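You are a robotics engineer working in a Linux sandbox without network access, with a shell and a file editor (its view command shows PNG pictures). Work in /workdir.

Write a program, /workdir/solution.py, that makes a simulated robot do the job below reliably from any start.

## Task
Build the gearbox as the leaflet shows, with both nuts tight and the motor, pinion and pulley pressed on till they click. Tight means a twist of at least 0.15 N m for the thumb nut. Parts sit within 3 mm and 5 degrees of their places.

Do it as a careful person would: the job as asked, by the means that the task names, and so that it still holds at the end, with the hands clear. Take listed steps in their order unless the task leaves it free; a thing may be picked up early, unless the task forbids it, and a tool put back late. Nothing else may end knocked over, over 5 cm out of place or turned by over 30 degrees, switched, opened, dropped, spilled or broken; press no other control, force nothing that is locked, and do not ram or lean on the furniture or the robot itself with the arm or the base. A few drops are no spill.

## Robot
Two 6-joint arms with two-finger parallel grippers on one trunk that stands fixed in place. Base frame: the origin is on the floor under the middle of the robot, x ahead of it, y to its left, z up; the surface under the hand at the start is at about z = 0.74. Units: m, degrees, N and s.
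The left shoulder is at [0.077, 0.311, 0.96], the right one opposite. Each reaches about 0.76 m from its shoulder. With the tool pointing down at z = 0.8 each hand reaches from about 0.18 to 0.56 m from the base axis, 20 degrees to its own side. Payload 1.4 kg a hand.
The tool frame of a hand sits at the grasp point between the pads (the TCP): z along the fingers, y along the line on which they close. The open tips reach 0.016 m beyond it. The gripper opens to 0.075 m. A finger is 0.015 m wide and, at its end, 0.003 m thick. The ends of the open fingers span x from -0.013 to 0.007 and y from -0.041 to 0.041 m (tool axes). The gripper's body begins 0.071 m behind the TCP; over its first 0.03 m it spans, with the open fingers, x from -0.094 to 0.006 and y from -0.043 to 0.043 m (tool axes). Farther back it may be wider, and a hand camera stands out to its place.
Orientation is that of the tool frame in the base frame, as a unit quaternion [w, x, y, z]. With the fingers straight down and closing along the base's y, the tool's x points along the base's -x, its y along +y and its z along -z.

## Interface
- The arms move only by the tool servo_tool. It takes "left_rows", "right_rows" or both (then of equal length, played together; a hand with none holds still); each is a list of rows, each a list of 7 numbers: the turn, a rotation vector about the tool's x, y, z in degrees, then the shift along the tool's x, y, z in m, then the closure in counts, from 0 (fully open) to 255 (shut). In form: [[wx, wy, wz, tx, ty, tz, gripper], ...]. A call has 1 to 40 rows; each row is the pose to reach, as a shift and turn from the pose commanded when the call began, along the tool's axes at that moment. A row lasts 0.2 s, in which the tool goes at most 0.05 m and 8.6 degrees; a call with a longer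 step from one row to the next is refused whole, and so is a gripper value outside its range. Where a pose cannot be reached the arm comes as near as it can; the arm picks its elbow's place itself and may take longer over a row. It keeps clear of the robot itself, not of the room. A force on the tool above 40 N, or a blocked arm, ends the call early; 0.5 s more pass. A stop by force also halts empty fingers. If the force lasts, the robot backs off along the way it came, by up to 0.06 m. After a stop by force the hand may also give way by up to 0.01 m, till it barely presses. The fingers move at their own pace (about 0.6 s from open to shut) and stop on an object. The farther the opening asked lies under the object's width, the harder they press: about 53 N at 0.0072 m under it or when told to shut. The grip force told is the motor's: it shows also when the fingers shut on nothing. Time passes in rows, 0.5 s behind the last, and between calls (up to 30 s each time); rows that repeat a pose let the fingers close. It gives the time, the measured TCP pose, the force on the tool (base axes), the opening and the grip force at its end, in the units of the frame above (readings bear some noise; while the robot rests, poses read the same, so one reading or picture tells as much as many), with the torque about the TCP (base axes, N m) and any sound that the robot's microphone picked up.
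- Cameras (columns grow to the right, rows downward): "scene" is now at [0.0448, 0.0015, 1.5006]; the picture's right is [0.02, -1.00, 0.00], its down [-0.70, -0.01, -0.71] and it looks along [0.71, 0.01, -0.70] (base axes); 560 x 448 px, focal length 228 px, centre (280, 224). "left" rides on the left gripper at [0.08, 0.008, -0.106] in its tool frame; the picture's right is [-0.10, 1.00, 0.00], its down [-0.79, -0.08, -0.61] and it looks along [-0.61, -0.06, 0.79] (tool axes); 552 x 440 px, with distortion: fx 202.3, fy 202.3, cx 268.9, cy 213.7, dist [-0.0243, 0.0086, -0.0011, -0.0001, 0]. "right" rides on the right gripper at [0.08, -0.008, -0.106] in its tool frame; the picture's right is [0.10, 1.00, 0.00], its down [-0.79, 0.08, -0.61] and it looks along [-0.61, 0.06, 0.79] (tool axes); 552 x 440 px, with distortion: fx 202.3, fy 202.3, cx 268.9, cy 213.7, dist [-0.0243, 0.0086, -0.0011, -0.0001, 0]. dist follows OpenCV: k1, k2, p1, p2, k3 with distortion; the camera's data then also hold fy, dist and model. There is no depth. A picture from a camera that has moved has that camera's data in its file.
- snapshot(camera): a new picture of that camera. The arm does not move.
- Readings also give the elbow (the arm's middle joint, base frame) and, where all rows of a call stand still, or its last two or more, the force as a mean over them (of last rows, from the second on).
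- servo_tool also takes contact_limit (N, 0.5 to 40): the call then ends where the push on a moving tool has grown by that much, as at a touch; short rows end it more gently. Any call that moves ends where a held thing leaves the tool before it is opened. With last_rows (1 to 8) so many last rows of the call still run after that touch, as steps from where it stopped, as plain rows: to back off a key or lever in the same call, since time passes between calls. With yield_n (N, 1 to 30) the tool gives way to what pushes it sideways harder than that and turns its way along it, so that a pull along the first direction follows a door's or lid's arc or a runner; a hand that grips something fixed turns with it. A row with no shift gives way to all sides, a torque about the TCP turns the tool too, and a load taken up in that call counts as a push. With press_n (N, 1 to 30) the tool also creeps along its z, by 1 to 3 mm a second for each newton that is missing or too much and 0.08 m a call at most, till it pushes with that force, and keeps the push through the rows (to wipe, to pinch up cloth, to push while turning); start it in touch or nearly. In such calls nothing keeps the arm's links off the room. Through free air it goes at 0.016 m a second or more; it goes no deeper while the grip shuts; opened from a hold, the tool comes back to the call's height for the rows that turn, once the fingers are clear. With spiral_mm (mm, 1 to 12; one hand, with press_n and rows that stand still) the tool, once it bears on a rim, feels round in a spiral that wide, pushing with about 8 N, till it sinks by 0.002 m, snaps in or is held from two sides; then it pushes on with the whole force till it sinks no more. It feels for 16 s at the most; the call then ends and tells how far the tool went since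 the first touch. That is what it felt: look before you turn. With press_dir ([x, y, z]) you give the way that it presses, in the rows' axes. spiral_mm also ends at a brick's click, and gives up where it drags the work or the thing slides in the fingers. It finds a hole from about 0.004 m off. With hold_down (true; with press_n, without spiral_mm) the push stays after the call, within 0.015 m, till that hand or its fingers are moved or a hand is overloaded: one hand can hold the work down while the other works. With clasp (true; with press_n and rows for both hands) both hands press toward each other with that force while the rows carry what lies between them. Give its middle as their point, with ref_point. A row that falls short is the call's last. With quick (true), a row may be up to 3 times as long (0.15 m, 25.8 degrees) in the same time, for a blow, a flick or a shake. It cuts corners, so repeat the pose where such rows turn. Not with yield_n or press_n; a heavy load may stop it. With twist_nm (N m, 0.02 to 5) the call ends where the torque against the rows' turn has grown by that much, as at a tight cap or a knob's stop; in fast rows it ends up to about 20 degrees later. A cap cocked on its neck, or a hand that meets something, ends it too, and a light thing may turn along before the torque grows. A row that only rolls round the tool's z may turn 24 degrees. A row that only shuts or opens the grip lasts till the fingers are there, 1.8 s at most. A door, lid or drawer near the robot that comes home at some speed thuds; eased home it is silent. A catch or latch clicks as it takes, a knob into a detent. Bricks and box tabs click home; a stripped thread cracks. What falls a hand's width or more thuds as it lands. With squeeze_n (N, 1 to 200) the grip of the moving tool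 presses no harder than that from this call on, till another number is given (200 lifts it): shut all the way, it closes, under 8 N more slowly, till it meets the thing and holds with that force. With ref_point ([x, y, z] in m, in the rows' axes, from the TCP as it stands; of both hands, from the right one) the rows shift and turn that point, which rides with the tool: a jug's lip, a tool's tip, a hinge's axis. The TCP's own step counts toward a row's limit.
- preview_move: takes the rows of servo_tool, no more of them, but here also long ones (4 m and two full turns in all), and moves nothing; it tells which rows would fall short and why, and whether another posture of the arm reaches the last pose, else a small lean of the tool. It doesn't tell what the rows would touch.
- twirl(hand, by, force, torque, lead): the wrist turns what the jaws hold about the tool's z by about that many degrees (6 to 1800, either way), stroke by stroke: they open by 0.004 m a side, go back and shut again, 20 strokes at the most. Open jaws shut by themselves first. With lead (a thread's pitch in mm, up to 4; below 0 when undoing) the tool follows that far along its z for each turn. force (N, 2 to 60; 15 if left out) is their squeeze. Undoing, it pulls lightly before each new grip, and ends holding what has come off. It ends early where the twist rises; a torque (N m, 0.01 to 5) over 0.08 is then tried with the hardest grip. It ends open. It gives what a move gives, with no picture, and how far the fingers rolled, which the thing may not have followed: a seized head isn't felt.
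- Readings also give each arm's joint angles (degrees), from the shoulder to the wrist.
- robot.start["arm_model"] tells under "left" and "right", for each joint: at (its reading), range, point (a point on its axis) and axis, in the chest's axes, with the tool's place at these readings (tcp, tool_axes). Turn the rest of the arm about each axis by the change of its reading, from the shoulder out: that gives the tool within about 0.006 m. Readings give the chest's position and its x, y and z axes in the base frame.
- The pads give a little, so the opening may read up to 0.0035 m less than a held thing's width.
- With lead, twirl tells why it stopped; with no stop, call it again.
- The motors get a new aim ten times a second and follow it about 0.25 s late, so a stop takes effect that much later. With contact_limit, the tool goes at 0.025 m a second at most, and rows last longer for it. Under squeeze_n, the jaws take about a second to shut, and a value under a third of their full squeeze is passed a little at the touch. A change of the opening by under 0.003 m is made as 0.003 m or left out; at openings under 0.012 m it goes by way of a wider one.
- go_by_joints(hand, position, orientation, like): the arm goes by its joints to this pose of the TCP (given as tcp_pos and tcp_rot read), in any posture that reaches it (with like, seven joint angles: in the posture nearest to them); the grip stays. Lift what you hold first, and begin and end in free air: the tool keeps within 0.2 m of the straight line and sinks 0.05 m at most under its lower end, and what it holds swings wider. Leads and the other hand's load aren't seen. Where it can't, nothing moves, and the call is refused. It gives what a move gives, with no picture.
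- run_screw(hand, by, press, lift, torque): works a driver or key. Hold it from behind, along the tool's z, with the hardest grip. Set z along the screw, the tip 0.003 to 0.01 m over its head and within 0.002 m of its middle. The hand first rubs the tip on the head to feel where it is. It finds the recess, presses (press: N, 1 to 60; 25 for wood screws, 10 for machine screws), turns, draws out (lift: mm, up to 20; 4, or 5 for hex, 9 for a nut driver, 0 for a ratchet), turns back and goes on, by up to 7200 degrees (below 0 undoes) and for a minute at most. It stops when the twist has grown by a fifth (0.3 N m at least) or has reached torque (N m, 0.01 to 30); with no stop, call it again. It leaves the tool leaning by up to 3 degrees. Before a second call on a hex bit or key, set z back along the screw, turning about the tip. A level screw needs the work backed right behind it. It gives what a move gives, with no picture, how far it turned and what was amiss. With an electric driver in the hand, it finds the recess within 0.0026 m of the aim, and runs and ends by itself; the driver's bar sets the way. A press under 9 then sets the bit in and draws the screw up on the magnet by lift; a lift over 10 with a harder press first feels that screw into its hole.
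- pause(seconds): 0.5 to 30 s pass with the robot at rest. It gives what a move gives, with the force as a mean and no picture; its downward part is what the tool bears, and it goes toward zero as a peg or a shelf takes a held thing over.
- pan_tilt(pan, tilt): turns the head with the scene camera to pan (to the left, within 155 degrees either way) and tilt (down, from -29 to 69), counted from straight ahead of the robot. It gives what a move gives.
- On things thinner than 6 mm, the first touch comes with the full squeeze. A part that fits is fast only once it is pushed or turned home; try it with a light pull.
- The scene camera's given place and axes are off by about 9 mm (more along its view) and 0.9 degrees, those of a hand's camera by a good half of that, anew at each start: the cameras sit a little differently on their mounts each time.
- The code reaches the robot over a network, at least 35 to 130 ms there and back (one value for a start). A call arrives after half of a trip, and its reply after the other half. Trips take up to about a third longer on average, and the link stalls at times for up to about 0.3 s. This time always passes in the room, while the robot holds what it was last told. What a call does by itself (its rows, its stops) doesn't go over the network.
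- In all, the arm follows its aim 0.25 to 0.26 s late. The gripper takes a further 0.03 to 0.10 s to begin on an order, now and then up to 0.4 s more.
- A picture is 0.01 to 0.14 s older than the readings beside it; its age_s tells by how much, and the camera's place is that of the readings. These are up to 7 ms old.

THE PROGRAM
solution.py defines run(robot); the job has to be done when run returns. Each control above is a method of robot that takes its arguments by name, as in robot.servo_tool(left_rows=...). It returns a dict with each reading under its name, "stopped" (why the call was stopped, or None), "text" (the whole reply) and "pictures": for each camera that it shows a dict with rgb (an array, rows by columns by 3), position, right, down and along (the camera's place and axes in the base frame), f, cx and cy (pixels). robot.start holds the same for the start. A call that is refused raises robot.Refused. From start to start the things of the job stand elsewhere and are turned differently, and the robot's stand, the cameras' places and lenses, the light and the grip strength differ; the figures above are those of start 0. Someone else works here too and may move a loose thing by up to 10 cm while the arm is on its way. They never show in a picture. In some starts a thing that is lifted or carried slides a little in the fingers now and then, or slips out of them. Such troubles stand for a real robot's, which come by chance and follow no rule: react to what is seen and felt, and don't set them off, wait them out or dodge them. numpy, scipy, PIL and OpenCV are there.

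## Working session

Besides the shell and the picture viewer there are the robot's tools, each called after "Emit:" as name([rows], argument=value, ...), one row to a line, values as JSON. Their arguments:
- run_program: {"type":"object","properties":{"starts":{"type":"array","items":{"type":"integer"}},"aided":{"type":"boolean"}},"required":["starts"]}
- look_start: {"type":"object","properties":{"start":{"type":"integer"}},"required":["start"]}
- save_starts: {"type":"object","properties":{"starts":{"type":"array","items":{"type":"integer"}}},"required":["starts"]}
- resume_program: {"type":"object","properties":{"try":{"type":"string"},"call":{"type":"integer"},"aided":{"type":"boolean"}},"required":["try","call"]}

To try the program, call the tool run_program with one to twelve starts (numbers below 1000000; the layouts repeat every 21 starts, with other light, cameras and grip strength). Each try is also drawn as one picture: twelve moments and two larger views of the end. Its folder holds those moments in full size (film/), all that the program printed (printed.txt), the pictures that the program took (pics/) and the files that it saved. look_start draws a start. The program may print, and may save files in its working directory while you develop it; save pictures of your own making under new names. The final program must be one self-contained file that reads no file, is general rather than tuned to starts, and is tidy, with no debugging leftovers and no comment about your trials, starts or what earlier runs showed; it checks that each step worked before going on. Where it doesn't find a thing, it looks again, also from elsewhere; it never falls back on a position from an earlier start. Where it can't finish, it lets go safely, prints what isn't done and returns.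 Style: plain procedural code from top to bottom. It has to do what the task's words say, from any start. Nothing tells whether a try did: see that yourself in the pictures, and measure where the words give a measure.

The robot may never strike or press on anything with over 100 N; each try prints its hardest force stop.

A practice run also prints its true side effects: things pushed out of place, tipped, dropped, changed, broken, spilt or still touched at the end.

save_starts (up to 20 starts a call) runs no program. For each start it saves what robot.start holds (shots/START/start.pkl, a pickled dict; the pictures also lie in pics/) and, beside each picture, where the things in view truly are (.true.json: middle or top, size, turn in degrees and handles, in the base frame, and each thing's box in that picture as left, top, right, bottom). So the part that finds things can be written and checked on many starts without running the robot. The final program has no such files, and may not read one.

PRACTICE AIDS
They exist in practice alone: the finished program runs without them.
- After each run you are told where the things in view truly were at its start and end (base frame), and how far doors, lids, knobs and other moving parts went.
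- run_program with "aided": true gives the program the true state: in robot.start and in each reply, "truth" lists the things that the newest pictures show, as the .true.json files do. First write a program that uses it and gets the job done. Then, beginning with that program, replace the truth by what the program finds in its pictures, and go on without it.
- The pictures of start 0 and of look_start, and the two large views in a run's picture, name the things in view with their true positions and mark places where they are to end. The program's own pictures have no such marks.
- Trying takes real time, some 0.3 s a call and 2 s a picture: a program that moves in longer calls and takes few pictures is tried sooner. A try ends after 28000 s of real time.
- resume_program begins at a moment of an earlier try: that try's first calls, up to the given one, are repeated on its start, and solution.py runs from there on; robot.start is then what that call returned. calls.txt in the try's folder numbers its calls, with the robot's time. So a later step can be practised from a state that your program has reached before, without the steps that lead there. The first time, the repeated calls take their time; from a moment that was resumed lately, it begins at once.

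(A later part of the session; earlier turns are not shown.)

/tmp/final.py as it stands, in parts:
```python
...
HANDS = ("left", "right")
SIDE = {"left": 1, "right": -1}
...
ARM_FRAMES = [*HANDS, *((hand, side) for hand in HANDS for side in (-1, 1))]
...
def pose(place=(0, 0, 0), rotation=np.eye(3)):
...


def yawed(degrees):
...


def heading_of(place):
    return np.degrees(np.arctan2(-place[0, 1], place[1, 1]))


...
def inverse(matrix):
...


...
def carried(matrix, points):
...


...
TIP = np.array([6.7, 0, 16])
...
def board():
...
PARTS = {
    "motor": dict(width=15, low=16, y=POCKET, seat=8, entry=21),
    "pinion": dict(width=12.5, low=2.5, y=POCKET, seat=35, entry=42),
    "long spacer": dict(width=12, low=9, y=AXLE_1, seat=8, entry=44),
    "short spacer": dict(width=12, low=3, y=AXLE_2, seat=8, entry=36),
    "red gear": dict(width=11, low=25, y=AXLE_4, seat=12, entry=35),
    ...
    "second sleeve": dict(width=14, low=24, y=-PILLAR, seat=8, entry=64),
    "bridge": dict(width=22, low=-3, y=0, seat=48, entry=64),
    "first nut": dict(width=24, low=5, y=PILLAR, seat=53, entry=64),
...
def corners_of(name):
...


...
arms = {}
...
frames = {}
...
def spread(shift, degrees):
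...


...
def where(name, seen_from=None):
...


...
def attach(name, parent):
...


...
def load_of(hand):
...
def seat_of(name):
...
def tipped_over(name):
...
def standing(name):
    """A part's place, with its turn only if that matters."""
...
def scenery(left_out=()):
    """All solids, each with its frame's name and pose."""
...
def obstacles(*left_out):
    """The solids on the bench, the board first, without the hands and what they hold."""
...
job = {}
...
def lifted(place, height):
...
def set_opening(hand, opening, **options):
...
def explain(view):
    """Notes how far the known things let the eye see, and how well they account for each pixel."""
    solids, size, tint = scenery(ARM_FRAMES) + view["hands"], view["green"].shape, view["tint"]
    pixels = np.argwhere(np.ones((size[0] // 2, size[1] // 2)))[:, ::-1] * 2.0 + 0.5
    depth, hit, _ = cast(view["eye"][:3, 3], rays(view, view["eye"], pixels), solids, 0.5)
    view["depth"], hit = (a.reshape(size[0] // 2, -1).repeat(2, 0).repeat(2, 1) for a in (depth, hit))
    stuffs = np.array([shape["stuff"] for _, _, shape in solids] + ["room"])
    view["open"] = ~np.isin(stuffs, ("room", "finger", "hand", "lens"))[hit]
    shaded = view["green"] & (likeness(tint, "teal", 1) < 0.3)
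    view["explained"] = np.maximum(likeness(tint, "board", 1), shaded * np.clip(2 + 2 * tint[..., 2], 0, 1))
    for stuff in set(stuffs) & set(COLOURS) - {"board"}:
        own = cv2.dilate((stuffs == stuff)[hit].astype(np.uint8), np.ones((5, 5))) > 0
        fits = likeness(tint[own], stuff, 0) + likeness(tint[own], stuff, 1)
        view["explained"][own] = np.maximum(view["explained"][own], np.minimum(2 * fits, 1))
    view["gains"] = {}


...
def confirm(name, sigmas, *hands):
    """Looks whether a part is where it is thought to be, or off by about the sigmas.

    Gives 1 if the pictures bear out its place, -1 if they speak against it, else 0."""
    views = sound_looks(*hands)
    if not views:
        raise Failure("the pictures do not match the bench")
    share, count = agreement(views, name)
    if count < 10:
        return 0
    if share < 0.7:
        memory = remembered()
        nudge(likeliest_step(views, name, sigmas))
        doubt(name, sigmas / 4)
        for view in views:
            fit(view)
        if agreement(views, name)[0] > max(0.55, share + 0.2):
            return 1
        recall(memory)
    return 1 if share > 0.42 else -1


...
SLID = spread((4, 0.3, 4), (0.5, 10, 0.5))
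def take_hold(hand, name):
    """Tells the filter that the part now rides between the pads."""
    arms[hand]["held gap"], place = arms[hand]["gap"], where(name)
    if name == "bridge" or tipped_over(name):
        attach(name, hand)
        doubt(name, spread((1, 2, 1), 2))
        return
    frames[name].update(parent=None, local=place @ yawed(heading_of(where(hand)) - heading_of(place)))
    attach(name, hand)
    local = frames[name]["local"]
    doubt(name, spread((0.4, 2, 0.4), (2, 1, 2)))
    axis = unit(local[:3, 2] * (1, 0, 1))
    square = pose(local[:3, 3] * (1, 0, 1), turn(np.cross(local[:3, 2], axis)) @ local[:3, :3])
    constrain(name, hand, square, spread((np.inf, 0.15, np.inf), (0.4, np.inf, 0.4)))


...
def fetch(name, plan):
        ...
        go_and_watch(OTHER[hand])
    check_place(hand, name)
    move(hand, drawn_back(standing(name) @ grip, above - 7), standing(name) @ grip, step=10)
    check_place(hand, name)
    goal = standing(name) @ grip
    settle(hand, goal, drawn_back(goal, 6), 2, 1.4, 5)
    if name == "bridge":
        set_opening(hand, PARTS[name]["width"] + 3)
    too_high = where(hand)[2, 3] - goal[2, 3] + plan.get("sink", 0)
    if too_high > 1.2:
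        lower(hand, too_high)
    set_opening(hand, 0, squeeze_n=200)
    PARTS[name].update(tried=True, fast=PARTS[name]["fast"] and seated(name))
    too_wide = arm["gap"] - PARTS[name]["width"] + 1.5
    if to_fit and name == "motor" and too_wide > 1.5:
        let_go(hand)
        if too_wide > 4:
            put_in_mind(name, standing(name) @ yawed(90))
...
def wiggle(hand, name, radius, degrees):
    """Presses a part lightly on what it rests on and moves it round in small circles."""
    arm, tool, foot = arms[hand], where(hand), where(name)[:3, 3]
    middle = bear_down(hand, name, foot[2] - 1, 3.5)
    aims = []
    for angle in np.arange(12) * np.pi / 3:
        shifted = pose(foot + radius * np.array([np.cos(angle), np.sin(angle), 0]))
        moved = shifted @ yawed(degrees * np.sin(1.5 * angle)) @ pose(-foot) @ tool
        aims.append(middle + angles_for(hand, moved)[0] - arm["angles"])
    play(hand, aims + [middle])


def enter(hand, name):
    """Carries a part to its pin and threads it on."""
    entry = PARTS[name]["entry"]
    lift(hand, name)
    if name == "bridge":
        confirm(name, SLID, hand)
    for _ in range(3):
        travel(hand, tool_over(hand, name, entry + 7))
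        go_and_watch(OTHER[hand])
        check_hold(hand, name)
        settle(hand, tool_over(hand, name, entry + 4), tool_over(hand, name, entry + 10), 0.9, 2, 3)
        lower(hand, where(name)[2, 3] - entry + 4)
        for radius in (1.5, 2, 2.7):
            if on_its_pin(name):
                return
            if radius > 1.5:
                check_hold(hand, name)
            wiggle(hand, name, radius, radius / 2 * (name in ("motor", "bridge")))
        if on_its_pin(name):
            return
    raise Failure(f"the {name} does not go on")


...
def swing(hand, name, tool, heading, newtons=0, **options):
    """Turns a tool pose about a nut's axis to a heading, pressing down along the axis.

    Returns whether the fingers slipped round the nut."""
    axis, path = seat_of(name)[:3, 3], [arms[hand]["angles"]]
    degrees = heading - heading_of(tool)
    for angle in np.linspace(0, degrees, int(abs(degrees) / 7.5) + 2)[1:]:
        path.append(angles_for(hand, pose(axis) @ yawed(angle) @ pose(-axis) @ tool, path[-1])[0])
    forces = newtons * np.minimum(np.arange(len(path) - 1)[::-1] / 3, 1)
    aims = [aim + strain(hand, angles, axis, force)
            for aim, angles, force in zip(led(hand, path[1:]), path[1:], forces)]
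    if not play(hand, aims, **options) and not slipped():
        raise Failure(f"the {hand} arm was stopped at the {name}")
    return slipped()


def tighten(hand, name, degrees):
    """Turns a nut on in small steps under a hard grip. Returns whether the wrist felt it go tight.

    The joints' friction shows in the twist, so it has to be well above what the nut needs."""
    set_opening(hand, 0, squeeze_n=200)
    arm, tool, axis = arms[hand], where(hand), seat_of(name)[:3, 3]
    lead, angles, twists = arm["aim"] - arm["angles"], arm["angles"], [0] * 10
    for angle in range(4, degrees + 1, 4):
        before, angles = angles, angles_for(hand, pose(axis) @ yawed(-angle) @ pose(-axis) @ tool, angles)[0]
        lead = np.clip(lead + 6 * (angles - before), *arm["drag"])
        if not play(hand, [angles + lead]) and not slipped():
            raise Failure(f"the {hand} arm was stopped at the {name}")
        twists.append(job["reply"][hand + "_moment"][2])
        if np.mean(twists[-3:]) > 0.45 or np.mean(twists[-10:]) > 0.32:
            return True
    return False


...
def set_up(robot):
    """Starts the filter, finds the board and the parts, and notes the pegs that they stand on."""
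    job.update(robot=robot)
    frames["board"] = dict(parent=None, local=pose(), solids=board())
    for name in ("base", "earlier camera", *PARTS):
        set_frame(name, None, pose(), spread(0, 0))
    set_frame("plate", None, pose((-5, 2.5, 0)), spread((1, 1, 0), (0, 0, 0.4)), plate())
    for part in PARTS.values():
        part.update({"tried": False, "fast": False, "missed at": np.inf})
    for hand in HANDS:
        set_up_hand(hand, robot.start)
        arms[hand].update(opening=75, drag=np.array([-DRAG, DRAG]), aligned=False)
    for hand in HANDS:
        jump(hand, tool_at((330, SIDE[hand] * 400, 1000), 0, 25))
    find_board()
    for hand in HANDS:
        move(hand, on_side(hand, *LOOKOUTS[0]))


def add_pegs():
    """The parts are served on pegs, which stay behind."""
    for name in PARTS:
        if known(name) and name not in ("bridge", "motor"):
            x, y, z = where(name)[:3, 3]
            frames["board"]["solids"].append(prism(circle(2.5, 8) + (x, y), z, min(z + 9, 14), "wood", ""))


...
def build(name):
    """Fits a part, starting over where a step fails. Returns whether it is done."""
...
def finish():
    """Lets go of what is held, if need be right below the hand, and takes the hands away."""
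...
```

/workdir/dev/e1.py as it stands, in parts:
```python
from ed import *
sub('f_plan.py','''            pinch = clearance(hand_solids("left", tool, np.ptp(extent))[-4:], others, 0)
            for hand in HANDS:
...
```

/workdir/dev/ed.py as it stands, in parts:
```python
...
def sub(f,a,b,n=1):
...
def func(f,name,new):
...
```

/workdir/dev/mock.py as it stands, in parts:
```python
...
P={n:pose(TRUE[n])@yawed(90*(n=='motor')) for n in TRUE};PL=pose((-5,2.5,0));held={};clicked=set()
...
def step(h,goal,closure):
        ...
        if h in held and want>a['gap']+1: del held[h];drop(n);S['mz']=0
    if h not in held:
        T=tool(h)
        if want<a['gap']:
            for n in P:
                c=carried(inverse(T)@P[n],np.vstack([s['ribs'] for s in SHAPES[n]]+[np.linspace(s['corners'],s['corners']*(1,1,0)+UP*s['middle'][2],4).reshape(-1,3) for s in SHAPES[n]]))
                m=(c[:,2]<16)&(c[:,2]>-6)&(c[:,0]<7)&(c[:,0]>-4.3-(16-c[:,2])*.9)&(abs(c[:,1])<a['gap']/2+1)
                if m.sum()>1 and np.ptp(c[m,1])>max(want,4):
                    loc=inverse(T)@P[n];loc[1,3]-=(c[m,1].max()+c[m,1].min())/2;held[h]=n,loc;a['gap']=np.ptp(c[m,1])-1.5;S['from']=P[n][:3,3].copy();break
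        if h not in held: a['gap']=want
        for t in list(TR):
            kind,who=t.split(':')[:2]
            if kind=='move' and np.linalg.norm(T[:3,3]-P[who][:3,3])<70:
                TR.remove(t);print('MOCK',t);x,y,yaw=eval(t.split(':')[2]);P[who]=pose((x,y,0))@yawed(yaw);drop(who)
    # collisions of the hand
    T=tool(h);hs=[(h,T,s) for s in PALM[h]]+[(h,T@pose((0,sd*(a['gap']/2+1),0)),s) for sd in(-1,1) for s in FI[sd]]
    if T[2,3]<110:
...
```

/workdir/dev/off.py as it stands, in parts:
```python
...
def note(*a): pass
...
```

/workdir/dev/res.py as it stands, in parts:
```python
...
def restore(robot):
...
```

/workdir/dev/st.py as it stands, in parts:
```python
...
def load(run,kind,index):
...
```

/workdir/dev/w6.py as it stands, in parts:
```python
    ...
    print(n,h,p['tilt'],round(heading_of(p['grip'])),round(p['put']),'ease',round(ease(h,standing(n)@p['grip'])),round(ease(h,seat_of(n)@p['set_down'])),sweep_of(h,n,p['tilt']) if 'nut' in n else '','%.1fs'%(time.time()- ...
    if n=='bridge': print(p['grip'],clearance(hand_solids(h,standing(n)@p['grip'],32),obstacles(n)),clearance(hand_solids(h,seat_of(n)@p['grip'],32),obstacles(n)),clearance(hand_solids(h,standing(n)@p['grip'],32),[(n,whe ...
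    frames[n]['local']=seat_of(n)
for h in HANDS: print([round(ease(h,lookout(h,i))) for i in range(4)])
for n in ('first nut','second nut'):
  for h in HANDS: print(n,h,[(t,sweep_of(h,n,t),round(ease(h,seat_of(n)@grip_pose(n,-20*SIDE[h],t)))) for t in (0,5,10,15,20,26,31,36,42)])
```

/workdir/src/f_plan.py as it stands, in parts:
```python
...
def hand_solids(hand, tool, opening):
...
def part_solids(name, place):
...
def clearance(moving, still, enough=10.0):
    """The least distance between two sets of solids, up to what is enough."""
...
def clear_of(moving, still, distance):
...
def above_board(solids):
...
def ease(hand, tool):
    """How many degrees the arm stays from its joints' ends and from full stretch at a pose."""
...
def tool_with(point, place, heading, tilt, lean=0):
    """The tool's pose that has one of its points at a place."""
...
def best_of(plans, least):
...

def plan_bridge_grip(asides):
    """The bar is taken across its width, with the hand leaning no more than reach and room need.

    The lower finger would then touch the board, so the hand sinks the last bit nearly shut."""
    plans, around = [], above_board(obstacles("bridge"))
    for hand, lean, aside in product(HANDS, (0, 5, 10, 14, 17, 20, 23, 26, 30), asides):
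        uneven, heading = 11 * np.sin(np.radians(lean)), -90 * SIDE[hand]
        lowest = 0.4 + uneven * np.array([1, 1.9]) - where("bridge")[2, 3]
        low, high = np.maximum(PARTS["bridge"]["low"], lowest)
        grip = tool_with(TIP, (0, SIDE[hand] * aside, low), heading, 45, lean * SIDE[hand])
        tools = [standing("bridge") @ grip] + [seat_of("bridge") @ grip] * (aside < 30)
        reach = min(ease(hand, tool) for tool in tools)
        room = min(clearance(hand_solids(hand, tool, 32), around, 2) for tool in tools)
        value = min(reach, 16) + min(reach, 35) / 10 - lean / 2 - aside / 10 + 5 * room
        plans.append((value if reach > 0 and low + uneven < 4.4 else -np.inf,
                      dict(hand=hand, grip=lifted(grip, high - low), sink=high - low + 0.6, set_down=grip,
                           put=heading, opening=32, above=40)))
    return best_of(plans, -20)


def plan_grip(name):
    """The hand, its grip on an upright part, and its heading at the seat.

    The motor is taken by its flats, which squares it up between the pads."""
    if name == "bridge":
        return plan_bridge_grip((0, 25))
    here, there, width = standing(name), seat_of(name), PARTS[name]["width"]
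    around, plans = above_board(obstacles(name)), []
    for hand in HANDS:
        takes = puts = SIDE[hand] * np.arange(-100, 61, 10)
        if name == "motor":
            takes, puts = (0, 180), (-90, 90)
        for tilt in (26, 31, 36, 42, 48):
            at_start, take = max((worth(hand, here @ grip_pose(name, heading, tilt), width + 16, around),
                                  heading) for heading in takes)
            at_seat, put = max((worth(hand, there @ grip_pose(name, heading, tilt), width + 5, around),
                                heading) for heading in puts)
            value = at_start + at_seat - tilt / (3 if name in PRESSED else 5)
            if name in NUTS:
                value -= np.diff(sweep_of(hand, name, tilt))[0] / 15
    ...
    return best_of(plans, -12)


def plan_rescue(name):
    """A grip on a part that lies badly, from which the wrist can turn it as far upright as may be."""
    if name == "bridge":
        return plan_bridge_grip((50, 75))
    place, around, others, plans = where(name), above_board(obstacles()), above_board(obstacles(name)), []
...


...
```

```bash
cd /workdir; python3 - <<'E'
import sys; sys.path.insert(0,'dev')
from ed import *
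sub('a_shapes.py','''def heading_of(place):''','''def yawed_about(point, degrees):
    return pose(point) @ yawed(degrees) @ pose(-point)


def heading_of(place):''')
func('f_plan.py','plan_bridge_grip','''
def can_swing(place, around):
    """Whether the bar has room at a pose; the leaflet stands behind the board."""
    return (clear_of(part_solids("bridge", lifted(place, 2)), around, 1.5)
            and carried(place, corners_of("bridge"))[:, 0].max() < 175)


def plan_bridge_grip(asides):
    """The bar is taken across its width. For reach the hand stands askew, and the pads swing the
    bar square as they shut; it leans but little, as the bar would roll over between them."""
    here, plans, around = standing("bridge"), [], above_board(obstacles("bridge"))
    for hand, lean, skew, aside in product(HANDS, (0, 5, 10, 15), range(0, 29, 7), asides):
        side, uneven, opening = SIDE[hand], 11 * np.sin(np.radians(lean)), 32 + 0.4 * skew
        spot = np.array([0, side * aside, max(PARTS["bridge"]["low"], 0.4 + uneven - here[2, 3])])
        square, swung = tool_with(TIP, spot, -90 * side, 48, side * lean), yawed_about(spot, side * skew)
        tools = [here @ swung @ square] + [seat_of("bridge") @ square] * (aside < 30)
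        reach = min(ease(hand, tool) for tool in tools)
        room = min(clearance(hand_solids(hand, tool, gap), around, 2) for tool, gap in zip(tools, (opening, 32)))
        value = min(reach, 24) + min(reach, 35) / 10 - lean ** 2 / 20 - skew / 8 - aside / 10 + 5 * room
        possible = reach > 0 and spot[2] + uneven < 4.4 and (not skew or can_swing(here @ swung, around))
        plans.append((value if possible else -np.inf,
                      dict(hand=hand, grip=swung @ square, set_down=square, put=-90 * side,
                           opening=opening, above=40)))
    return best_of(plans, -20)
''')
sub('a_shapes.py','"bridge": dict(width=22, low=-3,','"bridge": dict(width=22, low=-4,')
sub('h_parts.py','''    if name == "bridge":
        set_opening(hand, PARTS[name]["width"] + 3)
    too_high = where(hand)[2, 3] - goal[2, 3] + plan.get("sink", 0)
''','''    too_high = where(hand)[2, 3] - goal[2, 3]
''')
sub('h_parts.py','''    if name == "bridge" or tipped_over(name):
        attach(name, hand)
''','''    if name == "bridge":
        skew = (heading_of(where(hand)) - heading_of(place)) % 180 - 90
        frames[name]["local"] = yawed_about(carried(where(hand), TIP), skew) @ place
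    if name == "bridge" or tipped_over(name):
        attach(name, hand)
''')
sub('h_parts.py','''        confirm(name, SLID, hand)
    for _ in range(3):''','''        confirm(name, spread(2, 5), hand)
    for _ in range(3):''')
sub('h_parts.py','''        shifted = pose(foot + radius * np.array([np.cos(angle), np.sin(angle), 0]))
        moved = shifted @ yawed(degrees * np.sin(1.5 * angle)) @ pose(-foot) @ tool
''','''        shift = pose((radius * np.cos(angle), radius * np.sin(angle), 0))
        moved = shift @ yawed_about(foot, degrees * np.sin(1.5 * angle)) @ tool
''')
sub('h_parts.py','pose(axis) @ yawed(angle) @ pose(-axis) @ tool','yawed_about(axis, angle) @ tool')
sub('h_parts.py','pose(axis) @ yawed(-angle) @ pose(-axis) @ tool','yawed_about(axis, -angle) @ tool')
# pegs
sub('i_run.py','''    frames["board"] = dict(parent=None, local=pose(), solids=board())
''','''    frames["board"] = dict(parent=None, local=pose(), solids=board())
    frames["pegs"] = dict(parent=None, local=pose(), solids=[])
''')
sub('i_run.py','frames["board"]["solids"].append(prism','frames["pegs"]["solids"].append(prism')
sub('e_search.py','''    solids, size, tint = scenery(ARM_FRAMES) + view["hands"], view["green"].shape, view["tint"]''','''    solids, size, tint = scenery([*ARM_FRAMES, "pegs"]) + view["hands"], view["green"].shape, view["tint"]''')
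sub('g_skills.py','return 1 if share > 0.42 else -1','return 1 if share > 0.35 else -1')
sub('/workdir/dev/mock.py','''                    loc=inverse(T)@P[n];loc[1,3]''','''                    if n=='bridge':
                        sk=(heading_of(T)-heading_of(P[n]))%180-90;P[n]=yawed_about(carried(T,TIP),sk)@P[n];print('MOCK swing %.0f'%sk)
                        c=carried(inverse(T)@P[n],np.array([(i*11,0,z) for i in(-1,1) for z in(0,5)]));m=np.ones(4,bool)
                    loc=inverse(T)@P[n];loc[1,3]''')
E
cat > /tmp/r6.py <<'E'
import sys;sys.path.insert(0,'/workdir/dev')
from st import *
for run in sys.argv[1:]:
    ST=pickle.load(open(f'/workdir/runs/{run}/states.pkl','rb'))[0]
    ss=[s for s in ST if s[0]=='fit_part' and s[2]==('bridge',)]
    if not ss: continue
    load(run,'fit_part',ss[0][1])
    for dx in (0,-20,-45):
        if dx: frames['bridge']['local']=pose((100+dx,2.5,10 if dx>-15 else 0))
        t=time.time();p=plan_grip('bridge') or plan_rescue('bridge')
        if p: g=p['grip'];print(run,dx,p['hand'],'head %.0f lean %.0f'%(heading_of(g),np.degrees(np.arcsin(g[2,1]))),carried(g,TIP),'ease %.0f'%ease(p['hand'],standing('bridge')@g),'%.1f s'%(time.time()-t))
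E
ls runs/*/states.pkl; python3 /tmp/r6.py 016_start35 015_start21 015_start35; python3 dev/final.py
```

```text
runs/013_start14/states.pkl
runs/013_start17/states.pkl
runs/014_start14/states.pkl
runs/014_start27/states.pkl
runs/015_start21/states.pkl
runs/015_start26/states.pkl
runs/015_start35/states.pkl
runs/016_start35/states.pkl
runs/016_start37/states.pkl
      plan value 25.0
016_start35 0 right head 62 lean -10 [  0. -25.  -4.] ease 24 0.6 s
      plan value -inf
      plan value -inf
      plan value -7.8
016_start35 -45 left head -90 lean 10 [0.   0.   2.31] ease 6 0.6 s
      plan value 32.0
015_start21 0 right head 62 lean -5 [ 0.  0. -4.] ease 28 0.6 s
      plan value 26.5
015_start21 -20 right head 90 lean -10 [  0.   -25.     2.31] ease 22 0.6 s
      plan value 25.1
015_start21 -45 right head 90 lean -5 [  0.   -25.     1.36] ease 27 0.6 s
      plan value 25.3
015_start35 0 right head 62 lean -10 [  0. -25.  -4.] ease 24 0.8 s
      plan value -inf
      plan value -2.4
015_start35 -20 right head 90 lean -10 [  0.   -75.     2.31] ease 0 1.0 s
      plan value -10.8
015_start35 -45 left head -90 lean 10 [0.   0.   2.31] ease 2 0.6 s
unused globals {'run'}
UNDEFINED move {'step'}
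2070 lines
1303 113 room = min(clearance(hand_solids(hand, tool, gap), around, 2) for tool
```

```bash
cd /workdir; python3 - <<'E'
import sys; sys.path.insert(0,'dev')
from ed import *
sub('f_plan.py','''        room = min(clearance(hand_solids(hand, tool, gap), around, 2) for tool, gap in zip(tools, (opening, 32)))
''','''        room = min(clearance(hand_solids(hand, *each), around, 2) for each in zip(tools, (opening, 32)))
''')
sub('f_plan.py','def plan_bridge_grip(asides):','def plan_bridge_grip(asides, least):')
sub('f_plan.py','''opening=opening, above=40)))
    return best_of(plans, -20)''','''opening=opening, above=40)))
    return best_of(plans, least)''')
sub('f_plan.py','plan_bridge_grip((0, 25))','plan_bridge_grip((0, 25), 5)')
sub('f_plan.py','plan_bridge_grip((50, 75))','plan_bridge_grip((25, 50, 75), -20)')
E
cat > dev/y2.py <<'E'
_play=play
def play(hand,*a,**k):
    try: return _play(hand,*a,**k)
    finally:
        T=[t for t in job.get('truth',[]) if t['name']=='bridge bar']
        if load_of(hand) or arms[hand]['gap']<45: note('        T',[((np.array(t['centre'])*1000-(550,25,765)).round(1).tolist(),t['tilt'],t['yaw']) for t in T],'gap %.1f'%arms[hand]['gap'],'F',job['reply'][hand+'_ft_force'],'elbow %.1f'%np.degrees(arms[hand]['angles'][2]))
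def run(robot):
    name=restore(robot);print(build(name));finish()
E
python3 dev/res.py 016_start35 274 y2; python3 dev/final.py
```

```text
resume at call 273 ('bridge',) 291836
unused globals {'run'}
UNDEFINED move {'step'}
2070 lines
```

Emit:
resume_program(try="016_start35", call=273, aided=true)

```text
start 35: the program ran to its end; ended at 619 s after 71 calls; force stops 0; side effects: none; picture: runs/018_start35/film.png
truly, at the start (base frame, m): white double gear middle [0.547, 0.27, 0.772], turned -90.0 degrees; yellow double gear middle [0.629, 0.27, 0.772], turned -90.0 degrees; blue double gear middle [0.465, 0.27, 0.772], turned -90.0 degrees; red output gear middle [0.465, -0.22, 0.79], turned -90.0 degrees; long spacer middle [0.575, 0.19, 0.774], turned -90.0 degrees; short spacer middle [0.635, 0.19, 0.77], turned -90.0 degrees; pillar sleeve middle [0.575, -0.145, 0.785], turned -90.0 degrees; pillar sleeve middle [0.635, -0.145, 0.785], turned -90.0 degrees; bridge bar middle [0.65, 0.027, 0.777], turned -90.0 degrees; gearbox motor middle [0.455, 0.19, 0.782], turned -90.0 degrees; pinion gear middle [0.515, 0.19, 0.778], turned -90.0 degrees; thumb nut middle [0.455, -0.145, 0.772], turned -90.0 degrees; thumb nut middle [0.515, -0.145, 0.772], turned -90.0 degrees; output pulley middle [0.56, -0.22, 0.771], turned -90.0 degrees
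truly, at the end (base frame, m): white double gear middle [0.546, 0.067, 0.799], turned -140.0 degrees; yellow double gear middle [0.545, 0.041, 0.791], turned -140.0 degrees; blue double gear middle [0.545, 0.013, 0.783], turned -100.0 degrees; red output gear middle [0.546, -0.017, 0.802], turned -91.0 degrees; long spacer middle [0.546, 0.066, 0.782], turned -39.0 degrees; short spacer middle [0.545, 0.041, 0.778], turned -89.0 degrees; pillar sleeve middle [0.545, 0.121, 0.793], turned -98.0 degrees; pillar sleeve middle [0.545, -0.064, 0.793], turned -91.0 degrees; bridge bar middle [0.546, 0.028, 0.815], turned -90.0 degrees; gearbox motor middle [0.545, 0.091, 0.79], turned -90.0 degrees; pinion gear middle [0.545, 0.091, 0.805], turned -99.0 degrees; thumb nut middle [0.455, -0.145, 0.772], turned -90.0 degrees; thumb nut middle [0.515, -0.145, 0.772], turned -90.0 degrees; output pulley middle [0.56, -0.22, 0.771], turned -90.0 degrees; gearbox plate middle [0.546, 0.028, 0.797], turned -90.0 degrees; gearbox board middle [0.55, 0.025, 0.759], turned -90.0 degrees
True
```

```bash
cd /workdir; cut -c1-220 runs/018_start35/dev.txt
```

```text
[1 491 2]    plan value 25.0
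[1 491 2] ===== bridge right tilt 49 61.999999999999986 90 True
[3 501 17]         T [([100.0, 2.0, 12.0], 0, -90.0)] gap 43.3 F [-0.6, 0.2, 1.0] elbow 46.4
[3 501 17]    watch (array([ 23.88, 193.01,  72.98]), np.float64(-5.0))
[7 509 32]         T [([100.0, 2.0, 12.0], 0, -90.0)] gap 43.3 F [-5.4, -2.8, 1.3] elbow 45.8
[8 509 34]    settle [-0.83 -0.82 -3.14] [-0.02  0.21 -0.12]
[9 511 40]         T [([100.0, 2.0, 12.0], 0, -90.0)] gap 43.3 F [-6.5, -1.3, 1.7] elbow 46.3
[9 511 40]    settle [-1.75 -0.92 -1.64] [-0.32  0.43  0.19]
[10 513 45]         T [([100.0, 2.0, 12.0], 0, -90.0)] gap 43.3 F [-4.8, -1.9, 2.7] elbow 46.0
[10 513 45]    settle [0.16 0.45 0.41] [ 0.25 -0.03 -0.04]
[10 513 45] pick [100.18   2.48   9.8 ] off [-0.15 -0.39 -0.38]
[11 514 51]         T [([115.0, 3.0, 11.0], 5, -119.0)] gap 21.1 F [0.9, 1.3, 1.7] elbow 45.5
[11 514 51] gap 21.1 54.9
[12 516 62]         T [([111.0, 1.0, 24.0], 6, -119.0)] gap 21.1 F [2.0, 1.2, -2.1] elbow 44.9
[13 516 64]    refit ('right',) bridge 0.55 198 [  0.64 197.  ] [-0.33  0.06  0.65]
[14 520 78]         T [([-3.0, 3.0, 69.0], 5, -92.0)] gap 21.1 F [-0.9, 0.4, -1.7] elbow 73.7
[14 520 78]    watch (array([ 23.88, 193.01,  72.98]), np.float64(-5.0))
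[16 520 84]    refit ('right', 'left') bridge 0.60 270 [  0.71 270.  ] [-0.56 -0.06  1.49]
[16 520 84]    held [[0.74, 202.0], [0.63, 68.0]] [ 1.3  -3.65 20.06] tilt [0.6  1.72] yaw -1.0 in hand [-11.86   1.5   32.26] 50.3 err [-1.15 -3.6   1.58] tilt 5 yaw -92.0
[16 520 84]    settle [-1.3   3.65 -0.06] [ 1.73 -0.58  1.  ]
[17 524 89]         T [([-5.0, 7.0, 68.0], 4, -91.0)] gap 21.1 F [0.3, -0.2, 1.6] elbow 75.0
[17 524 89]    settle [ 0.43 -0.32  2.25] [ 0.43 -0.15  0.14]
[18 525 94]         T [([-5.0, 7.0, 67.0], 4, -91.0)] gap 21.1 F [-1.7, 0.3, 0.7] elbow 75.4
[18 525 94]    settle [0.57 0.04 3.23] [-0.07 -0.09 -0.06]
[19 527 100]         T [([-4.0, 6.0, 71.0], 4, -91.0)] gap 21.1 F [-2.4, -0.4, 1.5] elbow 75.2
[20 529 107]         T [([-3.0, 6.0, 66.0], 3, -91.0)] gap 21.1 F [0.3, -0.1, 2.1] elbow 75.7
[20 529 107]    down [ 1.41  0.31 16.43] F [0.3, -0.1, 2.1] M [-0.11, 0.1, 0.01] lead [ 0.06  0.89  0.31 -0.32  0.01  0.01] gap 21.1 55.3
[21 532 129]         T [([-2.0, 6.0, 66.0], 4, -91.0)] gap 21.1 F [-1.0, -0.6, 3.0] elbow 75.3
[21 532 129]    wiggle [ 1.8  -0.75 15.41] F [-1.0, -0.6, 3.0] M [0.02, -0.03, -0.05] lead [-0.06  1.19  0.87  2.47  1.22 -0.08] gap 21.1 54.9
[23 532 136]       unseen left [('bridge', 0.33, 70.0)]
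[23 532 137]    refit ('right', 'left') bridge 0.48 274 [  0.35 211.  ] [-4.46 -0.11 -2.12]
[23 532 137]    held [[0.33, 149.0], [0.37, 62.0]] [ 2.39 -0.75 16.48] tilt [0.36 0.34] yaw -0.4 in hand [-11.71   1.53  32.55] 50.5 err [-1.08 -3.75  1.01] tilt 4 yaw -91.0
[24 537 171]         T [([-1.0, 5.0, 66.0], 4, -91.0)] gap 21.1 F [-3.5, -1.2, 2.5] elbow 76.6
[24 537 171]    wiggle [ 3.5  -1.32 16.42] F [-3.5, -1.2, 2.5] M [0.07, -0.03, -0.04] lead [ 0.04  1.32  0.66  3.04  1.11 -0.16] gap 21.1 54.9
[26 537 180]       unseen left [('short spacer', 0.26, 12.0)]
[26 537 181]    refit ('right', 'left') bridge 0.52 273 [  0.39 221.  ] [-2.43 -0.21 -2.53]
[26 537 181]    held [[0.36, 157.0], [0.44, 64.0]] [ 3.32 -0.64 16.56] tilt [-0.05  0.18] yaw -0.6 in hand [-11.95   1.56  32.67] 50.5 err [-1.17 -2.65  1.09] tilt 4 yaw -91.0
[27 542 218]         T [([-1.0, 4.0, 66.0], 5, -91.0)] gap 21.1 F [-4.2, -0.6, 2.2] elbow 77.3
[27 542 218]    wiggle [ 4.17 -1.75 16.1 ] F [-4.2, -0.6, 2.2] M [0.05, -0.08, -0.07] lead [-0.    1.32  0.68  3.12  0.74 -0.37] gap 21.1 55.1
[28 544 227]         T [([-6.0, 5.0, 67.0], 6, -90.0)] gap 21.1 F [-2.9, -2.1, 1.0] elbow 76.7
[28 544 227]    watch (array([ 23.88, 193.01,  72.98]), np.float64(-5.0))
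[30 544 237]    refit ('right', 'left') bridge 0.56 271 [  0.36 211.  ] [-1.71  0.14 -2.36]
[30 544 237]    held [[0.35, 154.0], [0.4, 57.0]] [-1.51 -0.97 17.14] tilt [ 0.85 -0.13] yaw 0.0 in hand [-12.34   1.56  32.42] 50.1 err [-0.96 -3.    0.67] tilt 6 yaw -90.0
[30 544 237]    settle [1.51 0.97 2.86] [-0.13 -0.85 -0.05]
[31 547 252]         T [([-4.0, 4.0, 70.0], 5, -91.0)] gap 21.1 F [0.4, -0.8, 1.2] elbow 77.1
[31 547 252]    settle [-0.78  1.13 -0.44] [ 0.   -0.05  0.4 ]
[32 549 256]         T [([-3.0, 6.0, 71.0], 5, -90.0)] gap 21.1 F [3.3, 1.2, 1.3] elbow 75.9
[32 549 256]    settle [-1.11 -0.72 -1.55] [ 0.16 -0.1  -0.05]
[33 551 261]         T [([-5.0, 6.0, 67.0], 5, -90.0)] gap 21.1 F [1.5, 0.3, 1.1] elbow 76.9
[34 552 270]         T [([-4.0, 7.0, 67.0], 5, -90.0)] gap 21.1 F [2.0, -0.6, 0.6] elbow 77.3
[34 552 270]    down [ 0.41  1.4  17.03] F [2.0, -0.6, 0.6] M [-0.12, 0.09, 0.06] lead [ 0.19  0.36  0.77 -0.62  0.34  0.26] gap 21.1 55.1
[35 555 294]         T [([-2.0, 5.0, 66.0], 6, -91.0)] gap 21.1 F [0.8, 0.7, 4.4] elbow 77.3
[35 555 294]    wiggle [ 2.21 -1.26 15.58] F [0.8, 0.7, 4.4] M [-0.04, -0.02, -0.03] lead [-0.04  1.16  0.58  2.95  0.99 -0.3 ] gap 21.1 54.9
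[37 555 303]       unseen left [('short spacer', 0.27, 12.0)]
[37 555 304]    refit ('right', 'left') bridge 0.49 273 [  0.49 271.  ] [-1.14  0.02  1.84]
[37 555 304]    held [[0.53, 198.0], [0.39, 73.0]] [ 2.08 -0.39 16.35] tilt [-0.17  0.45] yaw -0.6 in hand [-12.19   1.56  32.66] 50.3 err [-1.42 -2.4   0.88] tilt 6 yaw -91.0
[38 560 339]         T [([-2.0, 4.0, 66.0], 7, -91.0)] gap 21.1 F [-3.1, -1.2, 3.5] elbow 77.7
[38 560 339]    wiggle [ 2.43 -1.88 16.06] F [-3.1, -1.2, 3.5] M [0.07, -0.09, 0.02] lead [-0.    1.29  0.7   2.63  0.93 -0.04] gap 21.1 55.2
[40 560 349]    refit ('right', 'left') bridge 0.46 272 [  0.49 272.  ] [-0.4  -0.05  0.62]
[40 560 349]    held [[0.55, 201.0], [0.33, 71.0]] [ 2.47 -1.62 16.13] tilt [-0.3   0.51] yaw -0.7 in hand [-12.17   1.54  32.62] 50.4 err [-1.03 -2.62  0.66] tilt 7 yaw -91.0
[41 566 385]         T [([-5.0, 2.0, 63.0], 11, -91.0)] gap 20.7 F [-7.3, -2.7, 3.2] elbow 78.0
[41 566 385]    wiggle [-0.61 -3.07 12.15] F [-7.3, -2.7, 3.2] M [0.16, -0.1, 0.17] lead [-0.04  1.15  0.56  2.04  0.87 -0.04] gap 20.7 55.3
[42 568 397]         T [([-5.0, 4.0, 73.0], 11, -90.0)] gap 20.7 F [3.1, 1.3, 1.2] elbow 77.2
[42 568 397]    watch (array([ 23.88, 193.01,  72.98]), np.float64(-5.0))
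[44 568 402]    refit ('right', 'left') bridge 0.42 246 [  0.38 225.  ] [-2.13  0.04  0.17]
[44 568 402]    held [[0.34, 161.0], [0.45, 64.0]] [-0.39 -2.1  21.71] tilt [ 0.22 -0.61] yaw -0.1 in hand [-12.02   1.52  32.84] 49.2 err [-0.87 -3.15 -0.77] tilt 11 yaw -90.0
[44 568 402]    settle [ 0.39  2.1  -1.71] [-0.61 -0.22  0.08]
[45 571 410]         T [([-3.0, 4.0, 71.0], 11, -90.0)] gap 20.7 F [0.5, -0.2, -0.4] elbow 76.8
[45 571 410]    settle [-1.27  1.4   1.33] [-0.03 -0.09  0.47]
[46 573 415]         T [([-5.0, 5.0, 69.0], 10, -90.0)] gap 20.7 F [-0.2, -1.3, 0.5] elbow 77.0
[46 573 415]    settle [ 0.46 -0.14  2.56] [0.34 0.08 0.15]
[47 574 420]         T [([-5.0, 7.0, 73.0], 11, -90.0)] gap 20.7 F [1.6, 0.7, 1.5] elbow 76.1
[48 576 431]         T [([-2.0, 8.0, 68.0], 10, -90.0)] gap 20.7 F [1.1, 0.7, 1.8] elbow 76.7
[48 576 431]    down [ 2.24  2.67 16.05] F [1.1, 0.7, 1.8] M [-0.12, 0.11, 0.03] lead [ 0.09  0.77  0.45 -0.19 -0.08 -0.03] gap 20.7 55.4
[49 579 464]         T [([-1.0, 5.0, 66.0], 12, -90.0)] gap 20.7 F [1.2, 1.0, 2.8] elbow 76.6
[49 579 464]    wiggle [ 3.52 -2.16 13.59] F [1.2, 1.0, 2.8] M [0.06, -0.02, -0.02] lead [0.03 0.87 1.14 2.37 0.72 0.03] gap 20.7 54.9
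[50 579 467]       unseen right [('bridge', 0.33, 196.0)]
[51 579 473]    refit ('right', 'left') bridge 0.39 268 [  0.43 269.  ] [ 0.05 -0.04 -0.39]
[51 579 473]    held [[0.42, 198.0], [0.44, 71.0]] [ 3.59 -1.29 14.55] tilt [-0.42  0.61] yaw -0.6 in hand [-11.74   1.55  32.93] 49.3 err [-0.92 -3.28 -0.93] tilt 12 yaw -90.0
[52 584 512]         T [([-5.0, 2.0, 58.0], 16, -90.0)] gap 20.3 F [-3.9, -2.3, 1.6] elbow 77.4
[52 584 512]    wiggle [-0.9  -3.59  7.54] F [-3.9, -2.3, 1.6] M [0.15, -0.24, -0.02] lead [-0.07  0.96  0.41  2.1   0.58  0.44] gap 20.3 54.9
[53 586 522]         T [([-4.0, 2.0, 58.0], 16, -90.0)] gap 20.3 F [-5.8, -2.1, 5.6] elbow 77.7
[53 586 522]    seat [ 0.84 -3.59  7.56] F [-5.8, -2.1, 5.6] M [-0.08, -0.17, -0.06] lead [0.27 1.87 0.93 0.52 1.21 0.37] gap 20.3 54.6
[54 587 530]         T [([-4.0, 2.0, 58.0], 16, -90.0)] gap 20.3 F [-1.1, -1.7, 3.0] elbow 77.7
[54 587 530]    watch (array([ 23.88, 193.01,  72.98]), np.float64(-5.0))
[55 587 532]       fit right 0.02 0.76 3.8 []
[55 587 532]       unseen right [('second sleeve', 0.23, 123.0)]
[56 587 538]       unseen left [('motor', 0.34, 33.0), ('bridge', 0.27, 56.0)]
[56 587 539]    refit ('right', 'left') bridge 0.38 233 [  0.41 233.  ] [-0.53  0.13  1.87]
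[56 587 539]    held [[0.44, 177.0], [0.35, 56.0]] [-0.15 -3.78  8.11] tilt [0.04 1.13] yaw -0.4 in hand [-11.75   1.52  33.02] 50.2 err [-1.64 -2.75  0.64] tilt 16 yaw -90.0
[57 592 572]         T [([-4.0, 3.0, 58.0], 16, -90.0)] gap 20.3 F [-0.8, -0.6, 1.2] elbow 77.9
[57 592 572]    wiggle [-0.45 -4.08  7.35] F [-0.8, -0.6, 1.2] M [-0.02, -0.18, 0.01] lead [-0.06  1.7   0.55  1.34  0.44  0.61] gap 20.3 55.2
[58 593 581]         T [([-4.0, 3.0, 58.0], 16, -90.0)] gap 20.3 F [-2.4, -3.0, 3.5] elbow 78.1
[58 593 581]    watch (array([ 23.88, 193.01,  72.98]), np.float64(-5.0))
[60 593 589]       fit left 0.02 0.61 1.6 []
[60 593 589]    look failed left 0.02
[62 595 601]       fit left 0.02 0.62 1.5 []
[62 595 601]       fit left 0.5 0.67 0.8 []
[62 595 602]       fit left 0.5 0.68 0.8 []
[62 595 602]       fit left 0.5 0.68 0.8 []
[62 595 602]       unseen left [('short spacer', 0.33, 15.0), ('bridge', 0.28, 57.0)]
[62 595 603]    refit ('right', 'left') bridge 0.40 232 [  0.43 239.  ] [0.1  0.16 2.06]
[62 595 603]    held [[0.4, 180.0], [0.5, 59.0]] [-0.43 -3.44  7.6 ] tilt [-0.19  1.27] yaw -0.6 in hand [-11.8    1.5   33.24] 50.4 err [-1.93 -3.41  0.13] tilt 16 yaw -90.0
[63 601 645]         T [([-4.0, 3.0, 58.0], 16, -90.0)] gap 20.3 F [-2.7, -1.6, 4.6] elbow 78.1
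[63 601 645]    wiggle [ 0.03 -4.4   6.66] F [-2.7, -1.6, 4.6] M [-0.04, -0.28, -0.1] lead [-0.01  1.71  0.45  1.54  0.44  0.54] gap 20.3 55.0
[64 602 652]         T [([-4.0, 3.0, 58.0], 16, -90.0)] gap 20.3 F [-7.1, -3.0, 4.1] elbow 78.0
[64 602 652]    watch (array([ 23.88, 193.01,  72.98]), np.float64(-5.0))
[66 602 659]       unseen left [('short spacer', 0.27, 15.0), ('bridge', 0.19, 57.0)]
[66 602 660]    refit ('right', 'left') bridge 0.39 233 [  0.46 240.  ] [1.34 0.13 0.87]
[66 602 660]    held [[0.51, 182.0], [0.33, 58.0]] [-0.   -3.19  7.33] tilt [-0.2   0.89] yaw -0.5 in hand [-11.65   1.49  33.47] 50.2 err [-1.51 -3.18 -0.14] tilt 16 yaw -90.0
[67 606 677]         T [([-4.0, 3.0, 50.0], 0, -90.0)] gap 30.4 F [0.2, 0.5, -0.1] elbow 77.9
[68 608 680]         T [([-4.0, 3.0, 50.0], 0, -90.0)] gap 30.4 F [-0.8, -0.2, -3.3] elbow 78.1
[70 608 683]       unseen left [('short spacer', 0.34, 15.0), ('bridge', 0.17, 57.0)]
[70 608 684]    refit ('right', 'left') bridge 0.46 279 [  0.86 251.  ] [ 0.31  1.86 -3.03]
[70 608 684] LEFT bridge 1 [ 0.37 -1.04  0.37] [-1.28  0.24] fast False err [-1.18 -1.05  0.89] tilt 0 yaw -90.0
[72 619 697]         T [([-4.0, 3.0, 50.0], 0, -90.0)] gap 30.4 F [-0.8, 0.9, 0.1] elbow 120.2
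```

```bash
cd /workdir; ls; ls dev; wc -l src/*; cat dev/build.sh
```

```text
__pycache__
dev
pics
runs
shots
solution.py
src
start0
ba.pkl
ba.py
build.sh
cal.py
cal2.py
common.py
e1.py
e2.py
e3.py
e4.py
ed.py
final.py
hooks.py
kin.py
lib0.py
lib1.py
m2.py
mock.py
model0.py
mont.py
off.py
p1.sh
rec.py
ref.py
relook.py
replay.py
res.py
s1.py
s10.py
s11.py
s12.py
s13.py
s14.py
s15.py
s16.py
s17.py
s18.py
s19.py
s2.py
s3.py
s4.py
s5.py
s6.py
s7.py
s8.py
s9.py
snap.py
src_012
src_013
src_014
src_015
src_016
st.py
surveys.pkl
t1.py
t2.py
t3.py
t4.py
t5.py
t6.py
t7.py
tints.pkl
u1.py
u2.py
u3.py
u4.py
u5.py
u6.py
u7.py
u8.py
v1.py
v2.py
v3.py
v4.py
v5.py
v6.pkl
v6.py
vis.py
w1.py
w2.py
w3.py
w4.py
w5.py
w6.py
w7.py
x1.py
x2.py
x3.py
x4.py
x5.py
x6.py
x7.py
y1.py
y2.py
y3.py
y4.py
y5.py
y6.py
y7.py
z1.py
z2.py
z3.py
  253 src/a_shapes.py
  247 src/b_state.py
  330 src/c_vision.py
  174 src/d_motion.py
  175 src/e_search.py
  269 src/f_plan.py
  222 src/g_skills.py
  300 src/h_parts.py
  125 src/i_run.py
 2095 total
#!/bin/sh
# build.sh [experiment]
cd /workdir
if [ -n "$1" ]; then cat src/[a-z]_*.py dev/hooks.py dev/common.py dev/$1.py > solution.py; else cat src/[a-z]_*.py > solution.py; fi
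python3 -m py_compile solution.py && wc -l solution.py
```

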